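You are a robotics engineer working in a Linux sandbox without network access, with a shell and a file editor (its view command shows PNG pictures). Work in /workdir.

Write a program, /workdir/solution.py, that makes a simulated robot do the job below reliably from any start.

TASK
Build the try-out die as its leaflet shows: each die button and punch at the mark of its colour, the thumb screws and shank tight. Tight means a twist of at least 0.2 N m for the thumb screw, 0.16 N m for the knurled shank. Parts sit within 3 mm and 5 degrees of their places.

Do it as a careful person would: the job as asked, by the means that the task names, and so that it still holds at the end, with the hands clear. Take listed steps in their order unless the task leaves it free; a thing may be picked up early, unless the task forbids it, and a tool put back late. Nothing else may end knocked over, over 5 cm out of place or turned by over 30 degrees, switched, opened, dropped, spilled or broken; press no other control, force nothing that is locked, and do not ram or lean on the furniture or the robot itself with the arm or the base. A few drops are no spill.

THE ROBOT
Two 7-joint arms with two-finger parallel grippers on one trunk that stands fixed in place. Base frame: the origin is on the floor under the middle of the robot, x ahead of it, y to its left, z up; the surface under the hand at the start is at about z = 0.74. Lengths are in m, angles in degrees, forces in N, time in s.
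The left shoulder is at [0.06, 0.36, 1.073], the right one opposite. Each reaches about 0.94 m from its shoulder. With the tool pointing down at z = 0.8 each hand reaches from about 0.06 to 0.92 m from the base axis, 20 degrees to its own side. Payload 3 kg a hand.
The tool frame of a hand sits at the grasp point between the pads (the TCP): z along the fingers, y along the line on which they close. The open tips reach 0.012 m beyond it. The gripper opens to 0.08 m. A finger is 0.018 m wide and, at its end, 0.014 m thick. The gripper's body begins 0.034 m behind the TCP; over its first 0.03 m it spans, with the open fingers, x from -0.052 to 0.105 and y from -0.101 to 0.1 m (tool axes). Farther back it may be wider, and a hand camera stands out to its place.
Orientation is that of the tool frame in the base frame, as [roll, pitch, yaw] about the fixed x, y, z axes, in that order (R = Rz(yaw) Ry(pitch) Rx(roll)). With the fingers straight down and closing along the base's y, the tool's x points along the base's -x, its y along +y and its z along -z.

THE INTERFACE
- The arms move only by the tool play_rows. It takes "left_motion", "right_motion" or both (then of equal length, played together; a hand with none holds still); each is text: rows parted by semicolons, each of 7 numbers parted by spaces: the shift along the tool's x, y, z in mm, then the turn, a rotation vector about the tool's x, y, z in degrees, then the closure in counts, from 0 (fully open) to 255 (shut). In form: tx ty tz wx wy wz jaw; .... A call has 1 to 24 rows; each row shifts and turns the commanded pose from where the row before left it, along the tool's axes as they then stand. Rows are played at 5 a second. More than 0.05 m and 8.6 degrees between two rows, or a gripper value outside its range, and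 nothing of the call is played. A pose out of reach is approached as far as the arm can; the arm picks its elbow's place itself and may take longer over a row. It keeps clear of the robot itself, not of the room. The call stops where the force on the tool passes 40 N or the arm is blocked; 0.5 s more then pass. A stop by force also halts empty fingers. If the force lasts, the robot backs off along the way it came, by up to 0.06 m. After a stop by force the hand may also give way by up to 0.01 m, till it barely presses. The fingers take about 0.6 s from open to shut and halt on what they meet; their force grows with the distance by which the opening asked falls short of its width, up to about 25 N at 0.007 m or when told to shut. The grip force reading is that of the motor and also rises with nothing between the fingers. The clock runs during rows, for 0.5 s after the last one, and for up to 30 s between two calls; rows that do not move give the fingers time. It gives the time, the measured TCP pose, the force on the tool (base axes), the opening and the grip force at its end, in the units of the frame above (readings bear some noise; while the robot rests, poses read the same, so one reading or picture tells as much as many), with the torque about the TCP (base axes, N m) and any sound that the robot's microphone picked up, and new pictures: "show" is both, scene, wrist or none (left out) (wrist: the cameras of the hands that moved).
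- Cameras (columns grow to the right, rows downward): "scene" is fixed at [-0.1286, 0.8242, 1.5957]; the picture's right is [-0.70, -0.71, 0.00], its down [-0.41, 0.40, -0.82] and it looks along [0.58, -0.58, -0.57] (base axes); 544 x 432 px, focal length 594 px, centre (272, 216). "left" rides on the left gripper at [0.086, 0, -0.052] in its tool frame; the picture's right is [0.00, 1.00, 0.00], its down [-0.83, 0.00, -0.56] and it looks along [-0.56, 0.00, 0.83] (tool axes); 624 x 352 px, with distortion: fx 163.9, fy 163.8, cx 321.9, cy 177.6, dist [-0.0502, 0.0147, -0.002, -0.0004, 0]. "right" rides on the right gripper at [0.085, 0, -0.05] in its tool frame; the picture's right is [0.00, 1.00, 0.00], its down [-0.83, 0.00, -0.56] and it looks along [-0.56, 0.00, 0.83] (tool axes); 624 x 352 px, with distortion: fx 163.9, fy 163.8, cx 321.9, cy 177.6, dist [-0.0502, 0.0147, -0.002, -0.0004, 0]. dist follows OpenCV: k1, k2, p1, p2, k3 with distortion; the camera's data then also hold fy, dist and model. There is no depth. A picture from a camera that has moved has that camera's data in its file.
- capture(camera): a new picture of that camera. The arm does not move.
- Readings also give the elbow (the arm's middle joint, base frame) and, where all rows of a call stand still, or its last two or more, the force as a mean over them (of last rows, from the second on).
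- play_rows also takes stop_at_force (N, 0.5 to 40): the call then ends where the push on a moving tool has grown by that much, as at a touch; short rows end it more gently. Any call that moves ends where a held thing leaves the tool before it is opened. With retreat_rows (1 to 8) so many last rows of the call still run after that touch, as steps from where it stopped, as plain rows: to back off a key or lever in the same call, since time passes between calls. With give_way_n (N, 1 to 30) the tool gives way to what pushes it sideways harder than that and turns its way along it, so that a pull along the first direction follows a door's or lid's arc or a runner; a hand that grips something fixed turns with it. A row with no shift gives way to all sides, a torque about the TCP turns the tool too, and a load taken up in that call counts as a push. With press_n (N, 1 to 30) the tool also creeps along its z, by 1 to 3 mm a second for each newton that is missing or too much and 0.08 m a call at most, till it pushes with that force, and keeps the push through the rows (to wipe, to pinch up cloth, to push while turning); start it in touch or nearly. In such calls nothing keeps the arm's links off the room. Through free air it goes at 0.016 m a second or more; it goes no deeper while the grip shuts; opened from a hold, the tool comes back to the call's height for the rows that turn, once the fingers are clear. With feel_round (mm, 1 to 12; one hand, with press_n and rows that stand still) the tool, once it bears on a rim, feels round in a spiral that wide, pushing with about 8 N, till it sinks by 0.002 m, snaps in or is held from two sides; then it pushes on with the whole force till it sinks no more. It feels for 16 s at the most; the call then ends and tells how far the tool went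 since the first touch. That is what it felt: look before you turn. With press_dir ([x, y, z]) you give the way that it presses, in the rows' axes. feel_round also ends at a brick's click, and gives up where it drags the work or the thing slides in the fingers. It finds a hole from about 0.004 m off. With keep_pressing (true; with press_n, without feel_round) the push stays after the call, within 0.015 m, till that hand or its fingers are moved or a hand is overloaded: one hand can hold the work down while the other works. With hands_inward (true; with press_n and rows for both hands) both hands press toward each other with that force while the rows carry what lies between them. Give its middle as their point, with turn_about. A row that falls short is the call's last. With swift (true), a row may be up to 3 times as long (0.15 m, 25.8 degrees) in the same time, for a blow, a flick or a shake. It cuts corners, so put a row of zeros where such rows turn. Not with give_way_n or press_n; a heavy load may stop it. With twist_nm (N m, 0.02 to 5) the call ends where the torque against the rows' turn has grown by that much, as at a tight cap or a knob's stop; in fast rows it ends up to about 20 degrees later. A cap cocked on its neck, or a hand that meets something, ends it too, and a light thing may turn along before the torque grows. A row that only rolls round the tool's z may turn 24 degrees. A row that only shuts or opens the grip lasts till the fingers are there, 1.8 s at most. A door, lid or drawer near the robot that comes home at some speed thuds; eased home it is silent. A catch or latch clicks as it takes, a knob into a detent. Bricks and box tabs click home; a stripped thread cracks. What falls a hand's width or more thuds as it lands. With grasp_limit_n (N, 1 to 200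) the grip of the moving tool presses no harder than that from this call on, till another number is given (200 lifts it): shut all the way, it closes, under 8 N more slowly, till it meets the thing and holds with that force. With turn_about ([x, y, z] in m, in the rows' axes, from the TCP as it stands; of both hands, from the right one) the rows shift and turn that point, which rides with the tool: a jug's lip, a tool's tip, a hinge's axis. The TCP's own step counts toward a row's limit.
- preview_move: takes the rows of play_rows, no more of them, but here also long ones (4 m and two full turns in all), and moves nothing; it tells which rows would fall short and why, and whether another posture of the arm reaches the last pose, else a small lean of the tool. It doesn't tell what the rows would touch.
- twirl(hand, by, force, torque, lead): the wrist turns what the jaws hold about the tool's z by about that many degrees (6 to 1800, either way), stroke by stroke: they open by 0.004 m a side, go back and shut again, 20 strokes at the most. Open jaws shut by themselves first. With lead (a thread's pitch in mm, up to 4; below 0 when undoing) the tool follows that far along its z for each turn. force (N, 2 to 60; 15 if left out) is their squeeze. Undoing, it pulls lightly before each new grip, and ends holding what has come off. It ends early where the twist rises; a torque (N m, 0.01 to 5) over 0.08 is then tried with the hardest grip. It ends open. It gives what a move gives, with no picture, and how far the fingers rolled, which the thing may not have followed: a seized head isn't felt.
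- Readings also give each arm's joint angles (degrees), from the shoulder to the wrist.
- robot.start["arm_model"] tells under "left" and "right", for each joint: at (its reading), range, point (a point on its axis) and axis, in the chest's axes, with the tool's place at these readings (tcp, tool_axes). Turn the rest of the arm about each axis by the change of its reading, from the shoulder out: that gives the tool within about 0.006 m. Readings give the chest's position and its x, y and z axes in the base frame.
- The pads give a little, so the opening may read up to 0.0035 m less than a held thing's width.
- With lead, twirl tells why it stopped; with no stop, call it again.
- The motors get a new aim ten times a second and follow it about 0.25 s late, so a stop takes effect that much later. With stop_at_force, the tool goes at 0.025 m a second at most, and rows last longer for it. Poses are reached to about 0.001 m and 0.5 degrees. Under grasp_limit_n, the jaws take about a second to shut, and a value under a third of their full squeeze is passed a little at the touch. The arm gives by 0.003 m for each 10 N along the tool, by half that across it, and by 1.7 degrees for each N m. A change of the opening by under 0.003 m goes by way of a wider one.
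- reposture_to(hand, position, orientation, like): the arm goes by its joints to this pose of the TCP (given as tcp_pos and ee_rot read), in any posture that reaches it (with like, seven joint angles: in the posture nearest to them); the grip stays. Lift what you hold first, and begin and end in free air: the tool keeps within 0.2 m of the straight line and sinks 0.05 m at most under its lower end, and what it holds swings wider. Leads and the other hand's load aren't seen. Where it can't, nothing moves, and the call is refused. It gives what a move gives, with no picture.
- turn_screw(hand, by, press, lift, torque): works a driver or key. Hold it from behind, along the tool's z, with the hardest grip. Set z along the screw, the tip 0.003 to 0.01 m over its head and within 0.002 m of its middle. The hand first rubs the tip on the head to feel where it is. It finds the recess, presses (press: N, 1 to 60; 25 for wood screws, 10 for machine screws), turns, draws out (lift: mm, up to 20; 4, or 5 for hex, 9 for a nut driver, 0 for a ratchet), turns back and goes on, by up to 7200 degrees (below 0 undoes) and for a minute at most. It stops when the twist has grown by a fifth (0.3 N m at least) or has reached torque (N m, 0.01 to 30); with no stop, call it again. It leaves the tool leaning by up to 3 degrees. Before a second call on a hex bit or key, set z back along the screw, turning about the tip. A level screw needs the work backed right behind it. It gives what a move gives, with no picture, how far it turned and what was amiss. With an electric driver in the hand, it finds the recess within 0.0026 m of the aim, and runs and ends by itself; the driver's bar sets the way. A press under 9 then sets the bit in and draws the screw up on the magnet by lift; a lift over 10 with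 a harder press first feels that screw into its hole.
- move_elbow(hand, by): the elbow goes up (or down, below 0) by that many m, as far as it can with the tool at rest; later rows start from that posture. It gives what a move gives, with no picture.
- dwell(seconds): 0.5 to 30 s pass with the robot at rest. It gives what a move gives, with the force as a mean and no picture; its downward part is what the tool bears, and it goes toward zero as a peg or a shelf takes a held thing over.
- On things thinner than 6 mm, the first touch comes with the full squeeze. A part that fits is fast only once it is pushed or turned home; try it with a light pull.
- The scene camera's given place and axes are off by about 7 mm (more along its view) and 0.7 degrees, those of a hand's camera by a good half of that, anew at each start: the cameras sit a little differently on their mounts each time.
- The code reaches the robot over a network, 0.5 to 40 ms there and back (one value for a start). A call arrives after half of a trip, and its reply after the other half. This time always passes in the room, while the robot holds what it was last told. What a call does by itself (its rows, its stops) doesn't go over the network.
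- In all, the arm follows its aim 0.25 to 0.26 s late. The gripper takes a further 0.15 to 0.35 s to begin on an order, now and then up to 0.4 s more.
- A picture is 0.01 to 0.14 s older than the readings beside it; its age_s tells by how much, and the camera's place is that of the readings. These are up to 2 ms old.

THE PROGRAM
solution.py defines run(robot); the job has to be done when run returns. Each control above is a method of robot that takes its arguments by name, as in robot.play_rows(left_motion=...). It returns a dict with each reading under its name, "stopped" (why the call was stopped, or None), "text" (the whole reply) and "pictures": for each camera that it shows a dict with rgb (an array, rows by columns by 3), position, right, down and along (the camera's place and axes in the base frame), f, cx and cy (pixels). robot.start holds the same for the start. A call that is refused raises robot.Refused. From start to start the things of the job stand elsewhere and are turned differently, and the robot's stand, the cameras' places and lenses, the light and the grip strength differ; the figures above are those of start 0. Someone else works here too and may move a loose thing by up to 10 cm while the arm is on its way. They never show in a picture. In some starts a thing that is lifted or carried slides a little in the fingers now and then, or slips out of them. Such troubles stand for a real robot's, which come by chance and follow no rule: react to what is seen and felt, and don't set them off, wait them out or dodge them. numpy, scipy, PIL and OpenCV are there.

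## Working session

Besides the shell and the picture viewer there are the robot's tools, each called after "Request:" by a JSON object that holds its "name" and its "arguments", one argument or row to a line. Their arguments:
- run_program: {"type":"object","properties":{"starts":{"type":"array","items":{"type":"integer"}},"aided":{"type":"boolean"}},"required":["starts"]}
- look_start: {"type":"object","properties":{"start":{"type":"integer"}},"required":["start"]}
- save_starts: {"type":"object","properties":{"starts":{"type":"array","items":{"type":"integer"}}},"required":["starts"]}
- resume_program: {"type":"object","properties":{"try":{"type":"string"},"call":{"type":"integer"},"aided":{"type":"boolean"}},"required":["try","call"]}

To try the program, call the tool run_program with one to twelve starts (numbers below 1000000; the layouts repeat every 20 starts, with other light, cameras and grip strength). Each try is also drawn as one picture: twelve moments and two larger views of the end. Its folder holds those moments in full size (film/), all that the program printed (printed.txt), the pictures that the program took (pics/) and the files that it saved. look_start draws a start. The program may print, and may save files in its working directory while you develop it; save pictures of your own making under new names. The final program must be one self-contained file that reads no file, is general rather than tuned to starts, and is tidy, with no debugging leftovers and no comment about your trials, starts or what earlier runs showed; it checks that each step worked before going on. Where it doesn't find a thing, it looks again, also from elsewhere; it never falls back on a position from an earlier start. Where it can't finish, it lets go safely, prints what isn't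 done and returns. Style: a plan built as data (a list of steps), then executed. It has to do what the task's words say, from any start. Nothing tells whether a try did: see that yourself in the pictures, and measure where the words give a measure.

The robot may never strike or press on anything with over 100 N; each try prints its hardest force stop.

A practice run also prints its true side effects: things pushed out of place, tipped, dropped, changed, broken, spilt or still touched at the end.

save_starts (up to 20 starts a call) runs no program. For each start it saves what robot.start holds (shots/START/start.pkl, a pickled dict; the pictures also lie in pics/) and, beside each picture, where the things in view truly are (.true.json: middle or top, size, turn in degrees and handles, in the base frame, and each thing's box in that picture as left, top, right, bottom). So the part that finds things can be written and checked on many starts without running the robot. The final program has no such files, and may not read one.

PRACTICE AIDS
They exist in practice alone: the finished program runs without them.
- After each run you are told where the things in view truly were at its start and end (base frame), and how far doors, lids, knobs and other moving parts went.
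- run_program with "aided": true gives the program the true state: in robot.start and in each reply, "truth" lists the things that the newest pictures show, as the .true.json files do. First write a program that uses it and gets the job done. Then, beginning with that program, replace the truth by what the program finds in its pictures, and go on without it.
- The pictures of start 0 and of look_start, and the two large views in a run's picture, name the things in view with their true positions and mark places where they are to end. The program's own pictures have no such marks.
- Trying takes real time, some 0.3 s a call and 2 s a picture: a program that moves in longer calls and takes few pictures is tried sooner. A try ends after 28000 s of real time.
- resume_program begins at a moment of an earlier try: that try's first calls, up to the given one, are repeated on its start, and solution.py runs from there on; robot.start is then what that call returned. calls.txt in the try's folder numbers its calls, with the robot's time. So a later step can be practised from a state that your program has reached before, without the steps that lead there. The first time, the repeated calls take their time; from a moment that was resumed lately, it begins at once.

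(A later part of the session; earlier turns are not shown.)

```bash
cd /workdir; cat src/50_scene.py src/60_planning.py
```

```text
# ------------------------------------------------------------------ what stands where

def resting_poses(kind, place):
    """Rough poses in which a part may rest with its middle or its head at a place."""
    shape = kind.shape
    if kind.is_round:
        ways = [np.eye(4), turn("x", 180)] + [turn("z", a) @ turn("y", tilt) for a in range(0, 360, 30) for tilt in (50, 85)]
        anchors, levels = (shape.middle, UP * (shape.high[2] - 4 * MM)), (0, 13 * MM)
    else:
        ways, anchors, levels = [turn("z", a) for a in range(0, 180, 10)], (shape.middle,), (0, 12 * MM, 22 * MM)
    poses = []
    for way, anchor in itertools.product(ways, anchors):
        pose = shifted(way, place - apply(way, anchor))
        lowest = apply(pose, shape.hull)[:, 2].min()
        poses += [pose] + [shifted(pose, UP * (BENCH_Z + level - lowest)) for level in levels]
    return np.array(poses)


def find_flat(kind, backdrops, grid, blur):
    """The best pose of a large thing that stands flat at the height of the bench."""
    places = sightings(kind.colour, backdrops, grid, (blur, blur, 0))[:2]
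    if not len(places):
        raise Trouble(f"the {kind.name} is not in sight")
    seeds = np.array([frame((*place[:2], BENCH_Z)) @ turn("z", a) for place in places for a in range(0, 360, 10)])
    play = kind.shape.reach / MM / 8
    return best_pose(kind, seeds, freedom(play, play, yaw=6), backdrops, [], 20)[0]


def by_gold_mark(body, backdrops):
    """The body's pose or that pose turned end for end, whichever puts its first mark on something gold."""
    (x0, x1), (y0, y1), (z, _) = body.shape.marks[0]
    patch = lattice(np.linspace(x0 - 3 * MM, x1 + 3 * MM, 9), np.linspace(y0 - 4 * MM, y1 + 4 * MM, 9), [z + MM])
    return max((body.pose, body.pose @ turn("z", 180)), key=lambda pose: sum(
        np.maximum(backdrop.evidence(apply(pose, patch), GOLD)[1], 0).sum() for backdrop in backdrops))


def facing(backdrops, place, count=5):
    """The nearest views that have a place in sight."""
    clear = [backdrop for backdrop in backdrops if backdrop.evidence(place[None] + UP * 5 * MM, ORANGE)[1][0]]
    return sorted(clear or backdrops, key=lambda backdrop: norm(backdrop.eye - place))[:count]


class Scene:
    """All that is known of the room, the tray and board, the die (its shoe first) and the loose parts."""

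    def __init__(self, views):
        grid = lattice(np.arange(-0.4, 1.3, 0.02), np.arange(-1.3, 1.3, 0.02), [BENCH_Z])
        self.bench = Body(BENCH, find_flat(BENCH_IN_VIEW, [Backdrop(view, []) for view in views], grid, 12))
        self.fixtures, self.die, self.loose = [Body(UNSEEN, self.bench.pose)], [], []

    @property
    def room(self):
        return [self.bench, Body(LEAFLET_STAND, self.bench.pose @ LEAFLET_ON_BENCH), Body(WALLS, self.bench.pose)]

    def bodies(self, but=()):
        return [body for body in (*self.room, *self.fixtures, *self.die, *self.loose) if body not in but]

    def grid(self, spacing, heights, place=None, radius=1.0):
        """Points over the bench, or over the piece of it round a place."""
        middle = np.zeros(3) if place is None else apply(inverse(self.bench.pose), place)
        middle = np.clip(middle, BENCH.shape.low, BENCH.shape.high)
        low, high = np.maximum(middle - radius, BENCH.shape.low), np.minimum(middle + radius, BENCH.shape.high)
        return apply(self.bench.pose, lattice(spread(low[0], high[0], spacing), spread(low[1], high[1], spacing), heights))

    def find_fixtures(self, views):
        """Finds the tray, the board and the shoe, and from them how the cameras sit on the hands."""
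        backdrops, found = [Backdrop(view, self.room[:2]) for view in views], []
        for kind in TRAY, BOARD, SHOE:
            body = Body(kind, find_flat(kind, backdrops, self.grid(0.01, [0.015]), 6))
            if kind is BOARD:
                body.pose = max((body.pose @ turn("z", a) for a in (0, 90)), key=lambda pose: abs(pose[:, 0] @ self.bench.pose[:, 0]))
            if kind is SHOE:
                body.pose = by_gold_mark(body, backdrops)
            found.append(body)
            for backdrop in backdrops:
                backdrop.add(body)
        cameras = list(dict.fromkeys(view.camera for view in views))
        align([([body], freedom(10, 10, yaw=3)) for body in found], views, [], np.geomspace(8, 1.5, 30), cameras)
        align([([self.bench], freedom(20, 20, yaw=3))], views, found + self.room[1:2], (16, 12, 8, 6, 4, 2))
        self.fixtures, self.die = found[:2], found[2:]

    def find_die(self, views, others=()):
        """Makes the poses of the shoe and of all that is fitted to it agree with new views."""
        shoe, others = self.die[0], [*self.bodies(but=self.die), *others]
        backdrops = [Backdrop(view, others) for view in views]
        if likeness(shoe, [Backdrop(view, others + self.die[1:]) for view in views]) < 0.6:
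            moved = Body(SHOE, find_flat(SHOE, backdrops, self.grid(0.01, [0.02], shoe.middle, 0.2), 6))
            if likeness(moved, backdrops) > max(likeness(shoe, backdrops) + 0.05, 0.2):
                pose = max((moved.pose, moved.pose @ turn("z", 180)), key=lambda pose: pose[:, 0] @ shoe.pose[:, 0])
                self.move_die(pose)
        align([(self.die, freedom(3, 3, yaw=2))], views, others, (5, 4, 3, 2, 1.5))
        plates = [body for body in self.die if not body.kind.is_round]
        align([([plate], freedom(0.3, 0.3, yaw=0.2)) for plate in plates], views, others + self.die, (2, 1.5, 1.5))

    def move_die(self, pose):
        motion = pose @ inverse(self.die[0].pose)
        for body in self.die:
            body.pose = motion @ body.pose

    def find_parts(self, views, place=None, radius=1.0):
        """Finds the loose parts anew, all over the bench or round a place."""
        doubted = [part for part in self.loose if place is None or norm((part.middle - place)[:2]) < radius]
        backdrops = [Backdrop(view, self.bodies(but=doubted)) for view in views]
        self.loose = [part for part in self.loose if part not in doubted]
        grid = self.grid(4 * MM, np.arange(6, 80, 6) * MM, place, radius + 0.02)
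        left = collections.Counter(PARTS) - collections.Counter(body.kind for body in self.die)
        for colour in sorted({kind.colour for kind in left}):
            kinds = [kind for kind in left.elements() if kind.colour == colour]
            self.find_colour(kinds, sightings(colour, backdrops, grid, (1, 1, 1) if kinds[0].is_round else (6, 6, 1)), backdrops)
        hidden = [part for part in doubted if likeness(part, backdrops) > -0.2
                  and all(norm(part.middle - other.middle) > 15 * MM for other in self.loose)]
        self.loose = [part for kind, count in left.items()
                      for part in [part for part in self.loose[::-1] + hidden if part.kind is kind][:count]]

    def find_colour(self, kinds, places, backdrops):
        """Explains the sightings of one colour by parts of these kinds, the part that explains the most first."""
        offers, support = [], self.bodies()
        for place, kind in itertools.product(places[:2 * len(kinds) + 1], dict.fromkeys(kinds)):
            near = facing(backdrops, place)
            free = freedom(5, 5, 4, 15, 15, 15) if kind.is_round else freedom(15, 15, 4, 2, 2, 6)
            pose, score = best_pose(kind, resting_poses(kind, place), free, near,
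                                    [body for body in support if body.distance(place) < 2 * kind.shape.reach + 0.02])
            offers.append((Body(kind, pose), near, place, score - coverage(kind, pose[None], near, place)[0][0]))
        while offers := [offer for offer in offers if offer[0].kind in kinds and likeness(*offer[:2]) > 0.3]:
            part, near, *_ = max(offers, key=lambda offer: coverage(offer[0].kind, offer[0].pose[None], *offer[1:3])[0][0] + offer[3])
            self.sharpen(part, [backdrop.view for backdrop in near])
            part.likeness = likeness(part, near)
            kinds.remove(part.kind)
            self.loose.append(part)
            for backdrop in backdrops:
                backdrop.add(part)

    def sharpen(self, part, views):
        """Lays a part's edges on those in the views. A part that all but stands upright is taken to do so."""
        align([([part], freedom(1, 1, 1, 3, 3, 3))], views, self.bodies(), (2, 2, 1.5, 1.5))
        about_middle = frame(part.shape.middle)
        if part.kind.ends_alike and part.tilt > 90:
            part.pose = part.pose @ about_middle @ turn("x", 180) @ inverse(about_middle)
        if np.radians(part.tilt) * part.shape.reach < (1.5 * MM if part.kind.stands else 0.6 * MM):
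            part.pose = frame(part.middle) @ turn("z", heading(part.pose[:, 0])) @ inverse(about_middle)
            align([([part], freedom(1, 1, 1, yaw=1))], views, self.bodies(), (1.5, 1.5))


# ------------------------------------------------------------------ choosing grips, views and ways

BLOCKED = 100.0  # the cost of what cannot be done
SPINS = np.array([turn("z", angle) for angle in range(0, 360, 15)])


def cheapest(costs, further_costs):
    """The least total cost and its index. The further costs are dear to work out, so only those that matter are."""
    order, best = np.argsort(costs), (BLOCKED, 0)
    for first in range(0, len(order), 48):
        indices = order[first:first + 48]
        if costs[indices[0]] >= min(best[0] - 0.1, BLOCKED):
            break
        best = min(best, *zip(costs[indices] + further_costs(indices), indices))
    return best


def hand(opening, caution=1.0):
    """The pieces of a hand in the tool's frame, each with the room that it wants."""
    return [(Body(fingers(round(opening / MM)), np.eye(4)), 5 * MM * caution), (Body(PALM, np.eye(4)), 10 * MM * caution)]


def crowding(pieces, poses, bodies):
    """For each pose: what it costs that the pieces which ride on it come near the bodies."""
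    costs = np.zeros(len(poses))
    for body, (piece, room) in itertools.product(bodies, pieces):
        free = costs < BLOCKED
        if not free.any():
            break
        gaps = body.gaps(piece.shape, poses[free] @ piece.pose, room)
        costs[free] += 3 * (1 - gaps / room) ** 2 + BLOCKED * (gaps < min(room / 8, 1.25 * MM))
    return costs


def strain(arm, poses, bodies):
    """For each tool pose: what it costs that a joint comes near its limit, or the wrist or forearm near the bodies."""
    joints, slack = arm.linkage.solve(poses)
    _, pivots, axes = arm.linkage.forward(joints)
    elbow, wrist, across = pivots[:, 3], pivots[:, 5], 0.06 * axes[:, 5]
    balls = np.stack([wrist + share * (elbow - wrist) + side * across for share in (0, 0.3, 0.6) for side in (-1, 1)], 1)
    gaps = np.min([body.distance(balls, 0.1).min(1) for body in bodies], 0) - 0.06
    return (3 * np.maximum(1 - slack / 25, 0) ** 2 + 3 * (1 - gaps / 0.04) ** 2 + BLOCKED * ((slack < 4) | (gaps < 0)))


def trouble_at(arm, pieces, poses, bodies):
    costs = crowding(pieces, poses, bodies)
    if np.any(costs < BLOCKED):
        costs[costs < BLOCKED] += strain(arm, poses[costs < BLOCKED], bodies)
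    return costs


def lean_cost(poses):
    lean = np.degrees(np.arccos(np.clip(-poses[:, 2, 2], -1, 1)))
    return lean / 40 + BLOCKED * (lean > 95)


def route(arm, target, scene):
    """Knots for a clear way to a pose, with the wrist turning the way round that it can go."""
    start, bodies = arm.pose, scene.bodies()
    shares = np.linspace(0, 1, 7)[:, None]
    tools = arm.linkage.forward(arm.joints + shares * (arm.linkage.solve([target])[0] - arm.joints))[0]
    tools[0], tools[-1] = start, target
    if np.degrees(norm(step_between(tools[3], nudged(start, step_between(start, target) / 2))[3:])) < 25:
        tools = [nudged(start, step_between(start, target) * share) for share in shares]
    pieces = hand(max(arm.width, arm.opening), 2.5) + ([(arm.load, 12 * MM)] if arm.load else [])
    options = []
    for back, rise in itertools.product((0, 0.05, 0.12), (None, 0, 0.03, 0.06, 0.1, 0.15)):
        ends = np.array([start[:3, 3], target[:3, 3]])
        if rise is not None:
            ends[:, 2] = ends[:, 2].max() + rise
        ends -= np.outer(np.clip(apply(inverse(scene.bench.pose), ends)[:, 0] + 0.17, 0, back), scene.bench.pose[:3, 0])
        knots = [frame(place, tool[:3, :3]) for place, tool in zip(ends[0] + shares * (ends[1] - ends[0]), tools)]
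        options.append((5 * norm(np.diff([start[:3, 3], *ends, target[:3, 3]], axis=0)).sum(), knots + [target]))
    best = BLOCKED, None
    for cost, knots in sorted(options, key=lambda option: option[0]):
        if cost < best[0]:
            poses = along_lines([start, *knots], 0.015, 8)
            poses = poses[[norm(step_between(start, pose) * (1, 1, 1, 0.1, 0.1, 0.1)) > 0.01 for pose in poses[:-1]] + [True]]
            troubles = trouble_at(arm, pieces, poses, bodies)
            best = min(best, (cost + troubles.max() + troubles.sum() / 10, knots), key=lambda option: option[0])
    if best[1] is None:
        raise Trouble(f"the {arm.name} hand finds no clear way")
    return best[1]


def viewpoint(arm, place, scene, earlier):
    """A tool pose from which the camera sees a place close up, and from another side than in the earlier views."""
    offsets = lattice((-0.03, 0.02, 0.07), (-0.07, 0, 0.07), (0.05, 0.08, 0.11, 0.15, 0.2)).reshape(-1, 3)
    turns = np.concatenate([SPINS @ DOWN @ turn("y", lean) for lean in (0, -25, 25)])
    poses = shifted(turns[:, None] @ np.array([frame(-offset) for offset in offsets]), place).reshape(-1, 4, 4)
    eye = arm.camera.mount[:3, 3]
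    sights, bodies = apply(poses, [eye])[:, 0] - place, scene.bodies()
    costs = norm(sights) / 0.04 + 2 * lean_cost(poses) + norm(poses[:, :3, 0] - arm.pose[:3, 0])
    costs += 4 * np.tile(fingers(round(arm.opening / MM)).shape.hit(eye, offsets - eye, 12 * MM) < 1, len(turns))
    for body in bodies:
        if body.distance(place) > 3 * MM:
            costs += 4 * (body.hit(place, unit(sights), 2 * MM) < norm(sights))
    for view in earlier:
        costs += 6 * np.maximum(1 - norm(unit(sights) - unit(view.eye - place)) / 0.7, 0)
    cost, index = cheapest(costs, lambda indices: trouble_at(arm, hand(arm.opening, 3), poses[indices], bodies))
    if cost >= BLOCKED:
        raise Trouble(f"the {arm.name} hand finds no place to look from")
    return poses[index]


@functools.cache
def holds(kind):
    """The ways to hold a part: its poses in the tool's frame, the widths between the pads, and the costs."""
    shape, (low, high) = kind.shape, np.array(kind.band) * MM
    heights = {round(height, 4) for inset in (4, 8, 12) for height in (high - inset * MM, low + inset * MM)
               if low + 3.9 * MM < height < high - 3.9 * MM} if kind.is_round else {high / 2}
    flank = lattice(np.linspace(-3, 3, 7) * MM, [0], spread(low, high, MM / 2)).reshape(-1, 3)
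    found = []
    for pitch, depth in itertools.product(range(-170, 181, 10) if kind.is_round else range(-30, 31, 10), (0, 3, 5, 7, 8.5, 10)):
        base = frame(UP * depth * MM) @ turn("y", pitch) @ DOWN
        for height in heights:
            pose = base @ frame(-UP * height)
            x, _, z = apply(pose, flank).T
            share = np.mean((np.abs(x) < 9 * MM) & (z > -7 * MM) & (z < 12 * MM)) * max((high - low) / (13 * MM), 1)
            if share > 0.5 and PALM.shape.distance(apply(pose, shape.hull)).min() > 3 * MM:
                found.append((pose, shape.size[1], 6 * max(1 - share, 0) + 30 * abs(high - 6 * MM - height) * kind.is_round))
        if kind.is_round and pitch == 0:
            found += [(base @ turn("x", side) @ frame(-shape.middle), shape.size[2], 2 + depth / 4) for side in (-90, 90)]
    return [np.array(column) for column in zip(*found)]


def likenesses(kind):
    """The turns that leave a part as it was."""
    turns = SPINS if kind.is_round else SPINS[::12]
    over = frame(kind.shape.middle) @ turn("y", 180) @ frame(-kind.shape.middle)
    return np.concatenate([turns, over @ turns]) if kind.ends_alike else turns


@dataclasses.dataclass
class Target:
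    """Where a part may be put: its poses, what each costs, how far it slides in and how far it may be let fall."""

    poses: np.ndarray
    costs: np.ndarray
    slide: float = 0.0
    fall: float = 0.0


def plan_release(arm, hold, width, target, bodies):
    """The cheapest way to put down what is held so: the cost, the part's pose and how far above it is let go."""
    falls = np.unique(np.linspace(0, target.fall, 5 + int(target.fall / 0.012)))
    tools = target.poses @ inverse(hold)
    poses = np.concatenate([shifted(tools, UP * fall) for fall in falls])
    costs = np.add.outer(2 * falls / (target.fall + 5 * MM), target.costs + lean_cost(tools)).ravel()
    pieces = hand(min(width + 10 * MM, OPEN))

    def further_costs(indices):
        totals = trouble_at(arm, pieces, poses[indices], bodies)
        free = totals < BLOCKED
        totals[free] += trouble_at(arm, pieces, shifted(tools[indices[free] % len(tools)], UP * (target.slide + 0.025)), bodies)
        return totals

    cost, index = cheapest(costs, further_costs)
    return cost, target.poses[index % len(tools)], falls[index // len(tools)]


def way_out(arm, grasp, load, opening, bodies):
    """The cost and the shifts by which a part that is gripped so comes free: straight up, or out from under something."""
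    resting = Body(load.kind, grasp @ load.pose)
    near = [body for body in bodies if body.gaps(resting.shape, resting.pose[None], 0.02)[0] < 0.02]
    heights = np.arange(0.03, 0.1, 0.01)
    lifted = crowding([(load, 10 * MM)], np.array([shifted(grasp, UP * height) for height in heights]), near)
    rise = UP * heights[np.argmin(lifted + 20 * heights)]
    sideways = [UP * 5 * MM + spin[:3, 0] * run for run in (0.015, 0.035, 0.06) for spin in SPINS[::3]]
    for cost, shifts in [(0, [rise])] + [(1 + 20 * norm(side), [UP * 5 * MM, side, side + rise]) for side in sideways]:
        poses = along_lines([shifted(grasp, UP * 4 * MM)] + [shifted(grasp, shift) for shift in shifts], 6 * MM, 8)
        if min(body.gaps(load.shape, poses @ load.pose, 5 * MM).min() for body in bodies) > -1.5 * MM:
            if crowding(hand(opening), poses, bodies).max() < BLOCKED:
                return cost + trouble_at(arm, hand(opening), poses[-1:], bodies)[0], shifts
    return BLOCKED, []


@dataclasses.dataclass
class Transfer:
    """How a part is to be taken up and where it is to go."""

    cost: float = BLOCKED
    arm: Arm = None
    grasp: np.ndarray = None  # the tool's pose
    hold: np.ndarray = None   # the part's pose in the tool's frame
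    width: float = 0.0
    opening: float = 0.0
    shifts: list = None       # the way out from the grasp
    target: Target = None


def plan_transfer(arms, part, target, bodies):
    """The cheapest way to take a part from where it is to a target."""
    pose, best = part.pose, Transfer()
    if part.kind.is_round and 3 < part.tilt < 177:
        pose = pose @ turn("z", heading(pose[2]))
    poses, widths, hold_costs = holds(part.kind)
    grasps = (pose @ likenesses(part.kind)[:, None] @ inverse(poses)).reshape(-1, 4, 4)
    ways = np.arange(len(grasps)) % len(poses)
    costs = hold_costs[ways] + lean_cost(grasps) + 6 * np.abs(grasps[:, 2, 1]) + BLOCKED * (np.abs(grasps[:, 2, 1]) > 0.6)
    least = np.array([np.min(target.costs + lean_cost(target.poses @ inverse(hold))) for hold in poses])
    openings = np.minimum(widths[:, None] + (14 * MM, 7 * MM), OPEN)
    for arm in sorted(arms, key=lambda arm: arm.distance(part.middle)):
        if arm.distance(part.middle) > 0.95:
            continue
        release_cost = functools.cache(lambda way: plan_release(arm, poses[way], widths[way], target, bodies)[0])
        order = np.argsort(costs + least[ways])
        for indices in np.split(order, range(300, len(order), 300)):
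            indices = indices[costs[indices] + least[ways[indices]] < best.cost - 0.5]
            if not len(indices):
                break
            options, base = [], costs[indices] + strain(arm, grasps[indices], bodies)
            for opening in np.unique(openings[ways[indices]]):
                some = (base < best.cost) & np.any(openings[ways[indices]] == opening, 1)
                tight = 0.8 * (opening - widths[ways[indices[some]]] < 10 * MM)
                totals = base[some] + tight + crowding(hand(opening), grasps[indices[some]], bodies)
                options += zip(totals, indices[some], itertools.repeat(opening))
            for cost, index, opening in sorted(options):
                way = ways[index]
                if cost + least[way] < best.cost - 0.3 and cost + release_cost(way) < best.cost - 0.1:
                    out_cost, shifts = way_out(arm, grasps[index], Body(part.kind, poses[way]), opening, bodies)
                    if (total := cost + release_cost(way) + out_cost) < best.cost:
                        best = Transfer(total, arm, grasps[index], poses[way], widths[way], opening, shifts, target)
    return best


def resting_places(part, scene):
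    """Targets at which a part can be put down in the open, to be taken up in a better grip."""
    kind, bodies = part.kind, scene.bodies(but=[part])
    tray, dice = scene.fixtures[0], np.random.default_rng()
    levels = [scene.grid(0.02, [0]), apply(tray.pose, lattice(spread(-0.095, 0.095, 0.02), spread(-0.115, 0.115, 0.02), [0.012]))]
    spots = np.vstack([level.reshape(-1, 3) for level in levels] + [apply(tray.pose, np.array(TRAY_TOPS) * MM)])
    inside = np.min((BENCH.shape.high - np.abs(apply(inverse(scene.bench.pose), spots)))[:, :2], 1)
    room = np.full(len(spots), 0.07)
    for body in bodies[1:]:
        for point in body.hull:
            room = np.where(point[2] > spots[:, 2] + 3 * MM, np.minimum(room, norm((spots - point)[:, :2])), room)
        room[body.distance(spots + UP * 3 * MM) < 0] = 0
    costs = 40 * (0.07 - room) + 4 * norm(spots - scene.die[0].middle) + dice.uniform(0, 0.5, len(spots))
    costs += BLOCKED * ((room < kind.shape.reach + 5 * MM) | (norm((spots - part.middle)[:, :2]) < 0.02))

    def target(way, extra, groups):
        chosen = [index for group in groups for index in np.argsort(costs + BLOCKED * ~group)[:3] if group[index]]
        base = shifted(way, -apply(way, kind.shape.middle) * (1, 1, 0) - UP * apply(way, kind.shape.hull)[:, 2].min())
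        turns = SPINS @ base if way[2, 2] > 0.9 else (SPINS[::2, None] @ base @ SPINS[::6]).reshape(-1, 4, 4)
        return Target(np.concatenate([shifted(turns, spots[index]) for index in chosen]), np.repeat(costs[chosen] + extra, len(turns)))

    height = spots[:, 2] - BENCH_Z
    if kind.stands:
        yield target(np.eye(4), 0, [(inside > 0.06) & (height < 0.02), (inside > 0.025) & (inside < 0.06), height > 0.02])
    else:
        holes, depth = HOLDERS[kind is SCREW]
        empty = [place for place in apply(tray.pose, np.array(holes) * MM)
                 if all(norm((other.middle - place)[:2]) > 0.02 for other in scene.loose)]
        if empty:
            poses = np.concatenate([shifted(SPINS, place) for place in empty])
            yield Target(poses, np.ones(len(poses)), depth * MM, 12 * MM)
    yield target(turn("y", 90), 4, [(inside > 0.09) & (height < 0.02)])


def plan_drag(arms, scene):
    """The post by which the shoe is best drawn, and the shift; None where it stands well enough."""
    shoe, others = scene.die[0], scene.bodies(but=[scene.bench, *scene.die])
    posts = np.outer(POSTS, (MM, 0, 0))

    def stretch(arm, points):
        return (np.maximum(arm.distance(points) - 0.68, 0) / 0.05) ** 2

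    def unhandiness(poses):
        tops = apply(poses, posts)
        reach = [np.min([stretch(arm, part.middle) + stretch(arm, tops if part.kind.is_round else poses[:, None, :3, 3]).max(1)
                         for arm in arms], 0) for part in scene.loose]
        depth = apply(inverse(scene.bench.pose), tops)[..., 0]
        aside = (np.maximum(np.abs(depth + 0.1).max(1) - 0.03, 0) / 0.04) ** 2
        room = [body.gaps(SHOE.shape, poses, 0.05) for body in others]
        return np.mean(reach, 0) + aside + 2 * np.sum((1 - np.array(room) / 0.05) ** 2, 0)

    best = unhandiness(shoe.pose[None])[0] - 0.4, None
    least_gaps = [body.gaps(SHOE.shape, shoe.pose[None], 0.016)[0] - MM for body in others]
    for post, spin in itertools.product(posts, SPINS):
        poses, stride = [shoe.pose], spin[:3, 0] * 0.015
        for _ in range(10):
            lever, top = poses[-1][:3, :3] @ post, apply(poses[-1], post)
            swivel = np.degrees(np.cross(lever, stride)[2] / (lever @ lever + SHOE_DRAG_RADIUS ** 2))
            poses.append(frame(top + stride) @ turn("z", swivel) @ frame(-top) @ poses[-1])
        poses = np.array(poses[1:])
        clear = [body.gaps(SHOE.shape, poses, 0.016) > gap for body, gap in zip(others, least_gaps)]
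        clear.append(apply(inverse(scene.bench.pose) @ poses, SHOE.shape.hull)[..., 0].min(1) > BENCH.shape.low[0] - 5 * MM)
        for count, cost in enumerate(unhandiness(poses)[np.cumprod(np.all(clear, 0)) > 0], 1):
            best = min(best, (cost + 0.06 * count, (post, stride * count)), key=lambda option: option[0])
    return best[1]
```

```bash
cd /workdir; cat src/70_job.py dev/logtail.py dev/mk.sh dev/ed.py
```

```text
# ------------------------------------------------------------------ the job

@dataclasses.dataclass(frozen=True)
class Seat:
    """Where a part belongs, in mm on the part that carries it."""

    kind: Kind
    carrier: Kind
    x: float
    z: float
    slide: float  # how far it goes down from where it first engages
    fall: float   # how much of that it may go by itself
    thread: float = 0  # how far it is then screwed in

    def pose(self, scene):
        return next(body.pose for body in scene.die if body.kind is self.carrier) @ frame((self.x * MM, 0, self.z * MM))

    def target(self, scene):
        poses = self.pose(scene) @ (np.eye(4)[None] if len(self.kind.shape.marks) else SPINS if self.kind.is_round else SPINS[::12])
        return Target(poses, np.zeros(len(poses)), self.slide * MM, self.fall * MM)


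class Job:
    """The robot at work. Each step checks its outcome and raises Trouble where that is not right."""

    def __init__(self, robot):
        self.robot, self.arms = robot, [Arm(robot, "left"), Arm(robot, "right")]
        self.scene, self.fitted = None, {}

    # moving

    def nearest_arm(self, place):
        return min(self.arms, key=lambda arm: arm.distance(place) + 0.1 * (norm(arm.pose - arm.rest).max() < 0.02) * (arm.distance(place) > 0))

    def travel(self, arm, target):
        """Brings a hand to a pose through free air, once the other one is out of the way."""
        if target is not arm.rest:
            self.rest([other for other in self.arms if other is not arm])
        arm.move(*route(arm, target, self.scene), pace=0.02 if arm.load else 0.03)
        if arm.stopped:
            raise Trouble(arm.stopped)
        if norm(step_between(arm.pose, target) * (1, 1, 1, 0.1, 0.1, 0.1)) > 0.01:
            raise Trouble(f"the {arm.name} hand fell short")

    def rest(self, arms=None):
        for arm in arms or self.arms:
            if norm(arm.pose - arm.rest).max() > 0.02:
                self.travel(arm, arm.rest)

    def back_off(self, arm):
        """Lifts a hand out from among the things, by the way that keeps it clearest of them."""
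        shifts = [0 * UP] + [unit(way) * run for run in (0.02, 0.04, 0.07)
                             for way in (UP, -arm.pose[:3, 2], UP - self.scene.bench.pose[:3, 0])]
        ways = [along_lines([arm.pose, shifted(arm.pose, shift)], 0.01, 8) for shift in shifts]
        bodies = self.scene.bodies()
        costs = [np.minimum(crowding(hand(arm.width), way, bodies), 5).mean() + 10 * norm(shift)
                 + trouble_at(arm, hand(OPEN, 2.5) + hand(arm.width, 2.5), way[-1:], bodies)[0] for way, shift in zip(ways, shifts)]
        if np.argmin(costs):
            arm.play(ways[np.argmin(costs)])

    # looking

    def overview(self):
        """Pictures of the whole bench, from over its front edge and from over its middle."""
        bench, views = self.scene.bench.pose, []
        stations = [((-0.21, y, 0.21), yaw) for y, yaw in zip(np.arange(-0.5, 0.51, 0.2), itertools.cycle((-25, 25)))]
        stations += [((0, y, 0.23), -90 if y > 0.05 else 90) for y in np.arange(0.58, -0.5, -0.145)]
        for arm in self.arms:
            arm.grip(OPEN)
            for place, yaw in stations:
                eye = apply(bench, place)
                if arm is min(self.arms, key=lambda arm: arm.distance(eye)):
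                    poses = np.array([frame(eye, bench[:3, :3]) @ turn("z", angle) @ DOWN @ frame(-arm.camera.mount[:3, 3])
                                      for angle in (yaw, -yaw, 0)])
                    for pose in poses[trouble_at(arm, hand(OPEN, 2.5), poses, self.scene.bodies()) < 3][:1]:
                        self.travel(arm, pose)
                        views.append(arm.look())
        return views

    def look_at(self, place, count=2, views=(), arm=None):
        """The given views of a place and so many more, each from another side."""
        arm, views = arm or self.nearest_arm(place), list(views)
        arm.grip(OPEN)
        for _ in range(count):
            self.travel(arm, viewpoint(arm, place, self.scene, views))
            views.append(arm.look())
        return views

    def survey(self):
        self.scene = Scene([arm.look() for arm in self.arms])
        views = self.overview()
        self.scene.find_fixtures(views)
        self.scene.find_parts(views)

    def inspect(self, kind):
        """A loose part of this kind, just seen close up, and the views of it."""
        scene = self.scene
        for _ in range(3):
            if all(part.kind is not kind for part in scene.loose):
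                views = self.overview()
                scene.find_die(views)
                scene.find_parts(views)
            known = [part for part in scene.loose if part.kind is kind]
            if not known:
                break
            place = min(known, key=lambda part: norm(part.middle - scene.die[0].middle)).middle
            views = self.look_at(place)
            scene.find_parts(views, place, 0.12)
            for part in scene.loose:
                if part.kind is kind and norm(part.middle - place) < 0.03:
                    return part, views
        raise Trouble(f"no {kind.name} is to be seen")

    # handling

    def take(self, part, views, transfer):
        """Grips a part, after a last look at it, and lifts it."""
        arm, scene = transfer.arm, self.scene
        self.travel(arm, shifted(transfer.grasp, transfer.shifts[-1]))
        view, before = arm.look(), part.middle
        if likeness(part, [Backdrop(view, scene.bodies(but=[part]))]) < 0:
            raise Trouble(f"the {part.kind.name} is no longer where it was")
        align([([part], freedom(1, 1, 0.5))], [*views, view, view], scene.bodies(), (2, 1.5))
        grasp = shifted(transfer.grasp, part.middle - before)
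        way = [shifted(grasp, shift) for shift in transfer.shifts]
        arm.grip(transfer.opening)
        arm.settle(way[-1])
        arm.move(*way[-2::-1], shifted(grasp, UP * MM), pace=5 * MM, stop_at_force=8)
        if not arm.stopped:
            arm.settle(grasp)
        if norm((arm.pose - grasp)[:3, 3]) > 3 * MM:
            raise Trouble(f"something is in the way of the fingers at the {part.kind.name}")
        arm.grip(0)
        if not -3.5 * MM < arm.width - transfer.width < 2 * MM:
            arm.grip(transfer.opening)
            raise Trouble(f"the fingers did not close on the {part.kind.name}")
        offset = (inverse(arm.pose) @ grasp)[:3, 3] * (1, 0, 1)
        arm.load = Body(part.kind, shifted(transfer.hold, offset))
        scene.loose.remove(part)
        arm.move(*way, pace=5 * MM)
        if arm.stopped:
            raise Trouble(arm.stopped)

    def check_load(self, arm):
        """Looks how the part sits in the fingers. Gives the view."""
        view, kind = arm.look(), arm.load.kind
        held, backdrops = Body(kind, arm.pose @ arm.load.pose), [Backdrop(view, self.scene.bodies())]
        if arm.width < 4 * MM:
            raise Trouble(f"the {kind.name} slipped out of the fingers")
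        align([([held], freedom(0.4, 0.2, 0.6, 0.3, 1, 0.2, arm.pose[:3, :3]))], [view], [], (5, 4, 3, 2, 1.5))
        arm.load.pose = inverse(arm.pose) @ held.pose
        return view

    def lower(self, arm, goal, slide, fall):
        """Lowers the held part to a pose, feeling round where it meets a rim. Tells whether it got there."""
        tool = goal @ inverse(arm.load.pose)
        arm.settle(shifted(tool, UP * (slide + 3 * MM)))
        for attempt in range(4):
            if attempt:
                arm.play([arm.pose] * 5, press_n=8, feel_round=4, press_dir=(-arm.pose[2, :3]).tolist())
            rest = arm.pose[2, 3] - tool[2, 3] - fall
            if rest > 0:
                arm.move(shifted(arm.pose, -UP * (rest + 0.5 * MM)), pace=2 * MM, give_way_n=2, stop_at_force=10)
            if arm.pose[2, 3] - tool[2, 3] - fall < 2 * MM:
                return True
            if not slide:
                break
        return False

    def let_go(self, arm):
        """Opens the fingers a little and lifts them off the part. Gives the part where it was let go."""
        part, arm.load = Body(arm.load.kind, arm.pose @ arm.load.pose), None
        arm.grip(min(arm.width + 10 * MM, OPEN))
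        self.scene.loose.append(part)
        self.back_off(arm)
        return part

    def put_down(self, arm, target):
        cost, goal, fall = plan_release(arm, arm.load.pose, arm.width, target, self.scene.bodies())
        if cost >= BLOCKED:
            raise Trouble(f"there is no room to put the {arm.load.kind.name} down")
        self.travel(arm, shifted(goal @ inverse(arm.load.pose), UP * (target.slide + 0.02)))
        self.check_load(arm)
        self.lower(arm, goal, target.slide, fall)
        self.let_go(arm).pose = goal

    def insert(self, arm, seat):
        """Brings the held part into its seat."""
        scene = self.scene
        for _ in range(3):
            target = seat.target(scene)
            cost, goal, fall = plan_release(arm, arm.load.pose, arm.width, target, scene.bodies())
            if cost >= BLOCKED:
                break
            in_seat = inverse(seat.pose(scene)) @ goal
            self.travel(arm, shifted(goal @ inverse(arm.load.pose), UP * (target.slide + 0.02)))
            view = self.check_load(arm)
            scene.find_die([view], [Body(seat.kind, arm.pose @ arm.load.pose)])
            if norm((seat.pose(scene) - goal)[:3, 3]) < 0.01:
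                if self.lower(arm, seat.pose(scene) @ in_seat, target.slide, fall):
                    return
                arm.move(shifted(arm.pose, UP * (view.tool - arm.pose)[2, 3]), pace=4 * MM, give_way_n=2)
        raise Trouble(f"the {seat.kind.name} does not go in")

    def is_seated(self, part, seat, arm):
        """Looks whether a part that was just let go sits where it belongs."""
        scene, pose = self.scene, seat.pose(self.scene)
        views = self.look_at(apply(pose, UP * part.shape.high[2]), 2, arm=arm)
        backdrops = [Backdrop(view, scene.bodies(but=[part])) for view in views]
        seeds = np.array([shifted(pose, UP * height * MM) for height in np.arange(0, seat.slide + 2)])
        part.pose = best_pose(part.kind, seeds, freedom(0.7, 0.7, 1, 1, 1), backdrops, [], 5)[0]
        align([([part], freedom(1, 1, 1, 1, 1, 1))], views, scene.bodies(), (3, 2, 2, 1.5))
        return norm(part.middle - apply(pose, part.shape.middle)) < 3 * MM and part.tilt < 5 and likeness(part, backdrops) > 0.3

    # the steps

    def draw_shoe(self):
        """Draws the shoe by its posts to where the hands that bring the parts reach it well."""
        scene, shoe = self.scene, self.scene.die[0]
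        for _ in range(4):
            if not (drag := plan_drag(self.arms, scene)):
                return
            post, shift = drag
            grasps = shifted(SPINS @ DOWN, apply(shoe.pose, post + UP * 0.085))
            costs = np.array([trouble_at(arm, hand(0.03, 2), grasps, scene.bodies(but=[shoe]))
                              + trouble_at(arm, hand(0.03, 2), shifted(grasps, shift), scene.bodies(but=[shoe]))
                              + np.abs(grasps[:, :3, 0] @ unit(shift)) + norm(grasps[:, :3, 0] - arm.pose[:3, 0]) / 5 for arm in self.arms])
            if costs.min() >= BLOCKED:
                return
            arm, grasp = self.arms[costs.min(1).argmin()], grasps[costs.min(0).argmin()]
            self.travel(arm, shifted(grasp, UP * 0.05))
            scene.find_die([arm.look()])
            top = apply(shoe.pose, post + UP * 0.085)
            if norm(top - grasp[:3, 3]) > 5 * MM:
                continue
            arm.grip(0.03)
            arm.move(frame(top, grasp[:3, :3]), pace=5 * MM, stop_at_force=10)
            arm.grip(0)
            arm.move(shifted(arm.pose, shift), pace=6 * MM)
            scene.move_die(shifted(shoe.pose, (arm.pose[:3, 3] - top) * (1, 1, 0)))
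            arm.grip(0.03)
            arm.move(shifted(arm.pose, UP * 0.06), pace=0.01)
            scene.find_die(self.look_at(shoe.pose[:3, 3] + UP * 0.07, arm=arm))

    def fit(self, seat):
        """Takes a part to its seat, by way of a better place where it cannot go there from where it is."""
        scene = self.scene
        for _ in range(3):
            part, views = self.inspect(seat.kind)
            bodies = scene.bodies(but=[part])
            direct = transfer = plan_transfer(self.arms, part, seat.target(scene), bodies)
            if direct.cost > 12:
                for target in resting_places(part, scene):
                    detour = plan_transfer(self.arms, part, target, bodies)
                    if detour.cost + 4 < min(direct.cost, BLOCKED):
                        transfer = detour
                        break
            if transfer.cost >= BLOCKED:
                break
            self.origin = part.pose
            self.take(part, views, transfer)
            if transfer is not direct:
                self.put_down(transfer.arm, transfer.target)
                continue
            self.insert(transfer.arm, seat)
            part = self.let_go(transfer.arm)
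            if not self.is_seated(part, seat, transfer.arm):
                raise Trouble(f"the {seat.kind.name} does not sit in its place")
            scene.loose.remove(part)
            part.pose = frame((*part.middle[:2], seat.pose(scene)[2, 3])) @ turn("z", heading(part.pose[:, 0]))
            scene.die.append(part)
            self.fitted[seat] = part
            return
        raise Trouble(f"the {seat.kind.name} cannot be gripped so that it goes in")

    def tighten(self, seat, lead, torque):
        """Twirls a threaded part in till it resists with that torque."""
        scene, part = self.scene, self.fitted[seat]
        grasps = shifted(SPINS @ DOWN, apply(part.pose, UP * (part.shape.high[2] + (1 if part.kind is SCREW else -3) * MM)))
        costs = np.array([trouble_at(arm, hand(0.036), grasps, scene.bodies()) + np.abs(arm.linkage.solve(grasps)[0][:, 6] + 45) / 60
                          + 10 * arm.distance(part.middle) for arm in self.arms])
        arm, grasp = self.arms[costs.min(1).argmin()], grasps[costs.min(0).argmin()]
        self.travel(arm, shifted(grasp, UP * 0.03))
        arm.grip(0.036)
        arm.settle(grasp)
        for _ in range(4):
            reply = arm.read(self.robot.twirl(hand=arm.name, by=1080, force=15, torque=torque, lead=lead))
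            if arm.stopped:
                break
        arm.opening = arm.width
        self.back_off(arm)
        self.look_at(part.middle, arm=arm)

    def recover(self):
        """Empties the hands and gets them clear."""
        for arm in self.arms:
            if arm.load and arm.width > 4 * MM:
                poses = self.origin @ likenesses(arm.load.kind)
                try:
                    self.put_down(arm, Target(poses, np.zeros(len(poses)), 0.03, 4 * MM))
                except Trouble:
                    pass
            if arm.load:
                part = self.let_go(arm)
                part.pose = shifted(part.pose, UP * (BENCH_Z + 0.02 - part.middle[2]))
            if self.scene:
                self.back_off(arm)

    def attempt(self, step):
        for _ in range(6):
            try:
                step.action(self, *step.arguments)
                return True
            except (Trouble, self.robot.Refused) as trouble:
                print(f"{step.name}: {trouble}")
                self.recover()
        return False


Step = collections.namedtuple("Step", "name action arguments", defaults=[()])

SCREW_SEATS = [Seat(SCREW, TOP_PLATE, x, 0, 16, 6, 8) for x in SCREW_HOLES]
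SHANK_SEAT = Seat(SHANK, TOP_PLATE, 0, 24, 2, 0, 8)
SEATS = [
    *(Seat(kind, SHOE, x, 14, 8, 4) for kind, x in zip(BUTTONS, STATIONS)),
    *(Seat(COLLAR, SHOE, x, 22, 82, 48) for x in POSTS),
    Seat(GUIDE_PLATE, SHOE, 0, 38, 66, 12),
    *(Seat(SPRING, SHOE, x, 48, 56, 20) for x in POSTS),
    Seat(PUNCH_PLATE, SHOE, 0, 78, 26, 2),
    *(Seat(kind, GUIDE_PLATE, x, 1, 51, 8) for kind, x in zip(PUNCHES, STATIONS)),
    Seat(TOP_PLATE, PUNCH_PLATE, 0, 12, 8, 2),
    *SCREW_SEATS,
]
PLAN = [
    Step("find the parts", Job.survey),
    Step("bring the die shoe within reach", Job.draw_shoe),
    *(Step(f"fit the {seat.kind.name}", Job.fit, (seat,)) for seat in SEATS),
    *(Step("tighten the thumb screw", Job.tighten, (seat, 1.0, 0.3)) for seat in SCREW_SEATS),
    Step("fit the knurled shank", Job.fit, (SHANK_SEAT,)),
    Step("tighten the knurled shank", Job.tighten, (SHANK_SEAT, 1.25, 0.25)),
    Step("take the hands away", Job.rest),
]


def run(robot):
    job = Job(robot)
    for index, step in enumerate(PLAN):
        if not job.attempt(step):
            print("Not done: " + "; ".join(step.name for step in PLAN[index:-1]))
            job.attempt(PLAN[-1])
            return
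    print("The die is built.")


# ---- dev logging
import pickle as _pk,time as _tm,traceback as _tb,builtins as _bi
np.set_printoptions(precision=2,suppress=True,linewidth=200)
_L=open('log.txt','w');_V=open('views.pkl','wb');_S=dict(t=0,n=0,depth=0,truth=[],job=None,last=None,trouble=[])
def _log(*a): _bi.print('%6.1f'%_S['t'],'  '*_S['depth'],*a,file=_L,flush=True)
def print(*a): _log('PRINT',*a);_S['trouble'].append(' '.join(map(str,a))[:110])
def _pr(p): return '%s y%.1f t%.1f'%((p[:3,3]*1000).round(1),heading(p[:,0]),angle_between(p[:3,2],UP))
def _err(b):
    c=[t for t in _S['truth'] if t['name']==b.kind.name]
    if not c: return f'{b.kind.name} {_pr(b.pose)}'
    t=min(c,key=lambda t:norm(b.middle-t['centre']));return f"{b.kind.name} {_pr(b.pose)} err {((b.middle-t['centre'])/MM).round(1)} trueT {t['tilt']}"
class _R:
    def __init__(s,r): s.r=r;s.start=r.start;s.Refused=r.Refused
    def __getattr__(s,n):
        def f(**k):
            r=getattr(s.r,n)(**k);_S['t']=r.get('t',_S['t'])
            if n=='capture':
                a=next(a for a in _S['job'].arms if a.name==k['camera']);p=dict(r['pictures'][a.name]);p['rgb']=cv2.imencode('.png',p['rgb'])[1];_S['truth']=r.get('truth') or [];sc=_S['job'].scene
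                _pk.dump(dict(arm=a.name,pic=p,tool=a.pose,width=a.width,truth=r.get('truth'),joints=a.joints,t=_S['t'],mount=a.camera.mount,load=a.load and (a.load.kind.name,a.load.pose),
                  scene=sc and [[(b.kind.name,b.pose) for b in g] for g in ([sc.bench],sc.fixtures,sc.die,sc.loose)]),_V);_V.flush();_log('. view',_S['n']);_S['n']+=1
            elif n!='dwell':
                h=k.get('hand') or ('left' if 'left_motion' in k else 'right');o={a:b for a,b in k.items() if 'motion' not in a and a not in('hand','press_dir')};x=[l for l in r['text'].split('\n') if l and not l.startswith(('t:','left_','right_','chest'))]
                _log('.',n[:5],h[0],k.get(h+'_motion','').count(';')+1,*[f'{a[:5]}={b}' for a,b in o.items()],(np.array(r[h+'_tcp_pos'])*1000).round(1),'F',r[h+'_wrist_force'],'w',round(r[h+'_grip_width']*1000,1),*([np.round(r[h+'_joint angles'])] if not o else []),*(['!!']+x if x else []))
            return r
        return f
def _wrap(owner,name,post=None):
    g=globals();f=g[name] if owner is None else getattr(owner,name)
    def w(*a,**k):
        t=_tm.process_time()
        if not post: _log(name,*[x.kind.name for x in a if hasattr(x,'kind')])
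        _S['depth']+=1
        try: r=f(*a,**k)
        finally: _S['depth']-=1
        if post: _log(name,post(r,*a),'(%.1fs)'%(_tm.process_time()-t))
        return r
    if owner is None: g[name]=w
    else: setattr(owner,name,w)
for _n in 'survey draw_shoe fit take insert put_down let_go tighten recover overview clear_way'.split():
    if hasattr(Job,_n): _wrap(Job,_n)
_wrap(None,'plan_transfer',lambda T,arms,p,*a:_err(p)+(' BLOCKED' if T.cost>=BLOCKED else f' {T.arm.name} cost {T.cost:.1f} lean {angle_between(T.grasp[:3,2],-UP):.0f} hold {_pr(T.hold)} out {(np.array(T.shifts[-1])/MM).round()}'))
_wrap(None,'plan_drag',lambda r,*a:r)
_wrap(None,'plan_release',lambda r,*a:'cost %.1f fall %.0f'%(r[0],r[2]/MM)) if 0 else 0
_wrap(Scene,'find_die',lambda r,s,*a:_err(s.die[0]))
_wrap(Scene,'find_parts',lambda r,s,*a:'missing '+str([k.name for k in (collections.Counter(PARTS)-collections.Counter(b.kind for b in s.die+s.loose)).elements()]))
_wrap(Job,'check_load',lambda r,j,a,*x:_err(Body(a.load.kind,a.pose@a.load.pose))+' hold '+_pr(a.load.pose))
_wrap(Job,'lower',lambda r,*a:r)
_wrap(Job,'is_seated',lambda r,j,p,seat,*a:f'{r} {_err(p)} off {((p.middle-apply(seat.pose(j.scene),p.shape.middle))/MM).round(1)}')
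_init=Job.__init__
def _i(s,r): _S['job']=s;_init(s,r)
Job.__init__=_i
_run=run
def run(robot):
    _pk.dump(dict(robot.start),_V);t=_tm.process_time()
    try: _run(_R(robot))
    except Exception: _log(_tb.format_exc());_S['trouble'].append('CRASH '+_tb.format_exc()[-150:])
    _bi.print('cpu %.0f'%(_tm.process_time()-t),len(_S['trouble']),_S['trouble'][-1:])
cd /workdir; cat src/*.py dev/logtail.py "$@" > solution.py; python -m py_compile solution.py
def ed(f,*pairs):
    import glob
    f=glob.glob(f'/workdir/src/{f}*')[0] if '/' not in f else f;s=open(f).read()
    for a,b in zip(pairs[::2],pairs[1::2]):
        if isinstance(a,tuple):
            i=s.index(a[0]);j=s.index(a[1],i+1) if a[1] else len(s);s=s[:i]+b+s[j:]
        else:
            assert a in s,a;s=s.replace(a,b)
    open(f,'w').write(s)
```

```bash
cd /workdir; ps aux | grep python | cut -c1-200; ls runs/014_start32; cut -c1-220 runs/014_start32/log.txt | grep -v '\. play\|\. view' | head -120
```

```text
agent     3363  0.0  0.0   4320  2664 ?        S    14:38   0:00 grep python
calls.txt
film
film.png
log.txt
pics
printed.txt
solution.py
views.pkl
   2.8  overview
  63.6  find_parts missing ['silver punch'] (18.6s)
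  63.6  plan_drag (array([-0.08, -0.  , -0.  ]), array([-0.02,  0.09,  0.  ])) (0.5s)
  99.5  find_die die shoe [ 610.1 -134.8  740. ] y-64.4 t0.0 err [ 0.1  0.2 -0.5] trueT 0 (0.1s)
 120.4  find_die die shoe [584.1 -52.1 740. ] y-64.6 t0.0 err [ 1.1  0.9 -0.5] trueT 0 (0.2s)
 120.4  plan_drag None (0.5s)
 129.4  find_parts missing [] (4.7s)
 129.4  plan_transfer gold die button [543.7 191.5 740.8] y0.6 t0.0 err [-0.3  0.5  0.8] trueT 0 left cost 3.8 lean 10 hold [-2.8  0.  24.3] y180.0 t170.0 out [ 0.  0. 30.] (8.6s)
 129.4  take gold die button
 129.4  PRINT fit the gold die button: the left hand finds no clear way
 129.4  recover
 155.0  find_parts missing [] (4.1s)
 155.0  plan_transfer gold die button [543.8 191.3 741.2] y0.5 t0.0 err [-0.2  0.3  1.2] trueT 0 left cost 3.4 lean 0 hold [-0.  0. 19.] y180.0 t180.0 out [ 0.  0. 30.] (5.3s)
 155.0  take gold die button
 186.5  insert gold die button
 193.3    check_load gold die button [573.3 -29.2 782.2] y-94.6 t0.1 err [ 0.3 -0.2  1.2] trueT 0 hold [-0.1  0.1 18.5] y180.0 t179.8 (0.2s)
 193.3    find_die die shoe [582.9 -53.7 740. ] y-65.9 t0.0 err [-0.1 -0.7 -0.5] trueT 0 (0.1s)
 199.2    lower True (0.0s)
 199.2  let_go
 209.2  is_seated True gold die button [573.2 -30.9 754.7] y-65.9 t1.4 err [1.1 0.3 0.7] trueT 0 off [0.4 0.2 0.7] (0.8s)
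 216.2  find_parts missing [] (3.2s)
 228.5  find_parts missing [] (4.1s)
 239.7  find_parts missing [] (2.2s)
 239.7  plan_transfer black die button [608.6 366.9 741.3] y11.3 t11.5 err [ 1.2 -1.6  1.1] trueT 0 left cost 3.9 lean 11 hold [-0.  0. 23.] y180.0 t180.0 out [ 0.  0. 30.] (3.0s)
 239.7  take black die button
 265.6  insert black die button
 273.9    check_load black die button [585.  -54.8 783.8] y-95.7 t0.1 err [-0.   1.2  1.8] trueT 5 hold [ 0.1  0.  24. ] y-180.0 t180.0 (0.3s)
 273.9    find_die die shoe [582.5 -53.8 740. ] y-66.1 t0.0 err [-0.5 -0.8 -0.5] trueT 0 (0.1s)
 285.7    lower True (0.0s)
 285.7  let_go
 296.1  is_seated False black die button [583.9 -53.1 754.6] y-66.1 t1.4 err [0.7 0.  0.6] trueT 0 off [1.2 0.9 0.6] (0.9s)
 296.1  PRINT fit the black die button: the black die button does not sit in its place
 296.1  recover
 315.8  find_parts missing ['black die button'] (3.3s)
 315.8  overview
 382.8  find_die die shoe [582.5 -53.4 740. ] y-66.1 t0.0 err [-0.5 -0.4 -0.5] trueT 0 (1.9s)
 382.8  find_parts missing ['black die button', 'silver punch'] (16.5s)
 382.8  PRINT fit the black die button: no black die button is to be seen
 382.8  recover
 403.2  overview
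 466.4  find_die die shoe [582.6 -53.4 740. ] y-66.0 t0.0 err [-0.4 -0.4 -0.5] trueT 0 (1.6s)
 466.4  find_parts missing ['black die button', 'silver punch'] (16.2s)
 466.4  PRINT fit the black die button: no black die button is to be seen
 466.4  recover
 486.2  overview
 549.3  find_die die shoe [582.5 -53.3 740. ] y-66.0 t0.0 err [-0.5 -0.3 -0.5] trueT 0 (1.7s)
 549.3  find_parts missing ['black die button', 'silver punch'] (16.6s)
 549.3  PRINT fit the black die button: no black die button is to be seen
 549.3  recover
 569.7  overview
 637.8  find_die die shoe [582.4 -53.4 740. ] y-66.1 t0.0 err [-0.6 -0.4 -0.5] trueT 0 (1.7s)
 637.8  find_parts missing ['black die button'] (16.9s)
 637.8  PRINT fit the black die button: no black die button is to be seen
 637.8  recover
 658.6  overview
 727.1  find_die die shoe [582.5 -53.3 740. ] y-66.1 t0.0 err [-0.5 -0.3 -0.5] trueT 0 (1.8s)
 727.1  find_parts missing ['black die button', 'silver punch'] (16.6s)
 727.1  PRINT fit the black die button: no black die button is to be seen
 727.1  recover
 747.6  PRINT Not done: fit the black die button; fit the silver die button; fit the brass collar; fit the brass collar; fit the guide plate; fit the die spring; fit the die spring; fit the punch plate; fit the gold punc
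```

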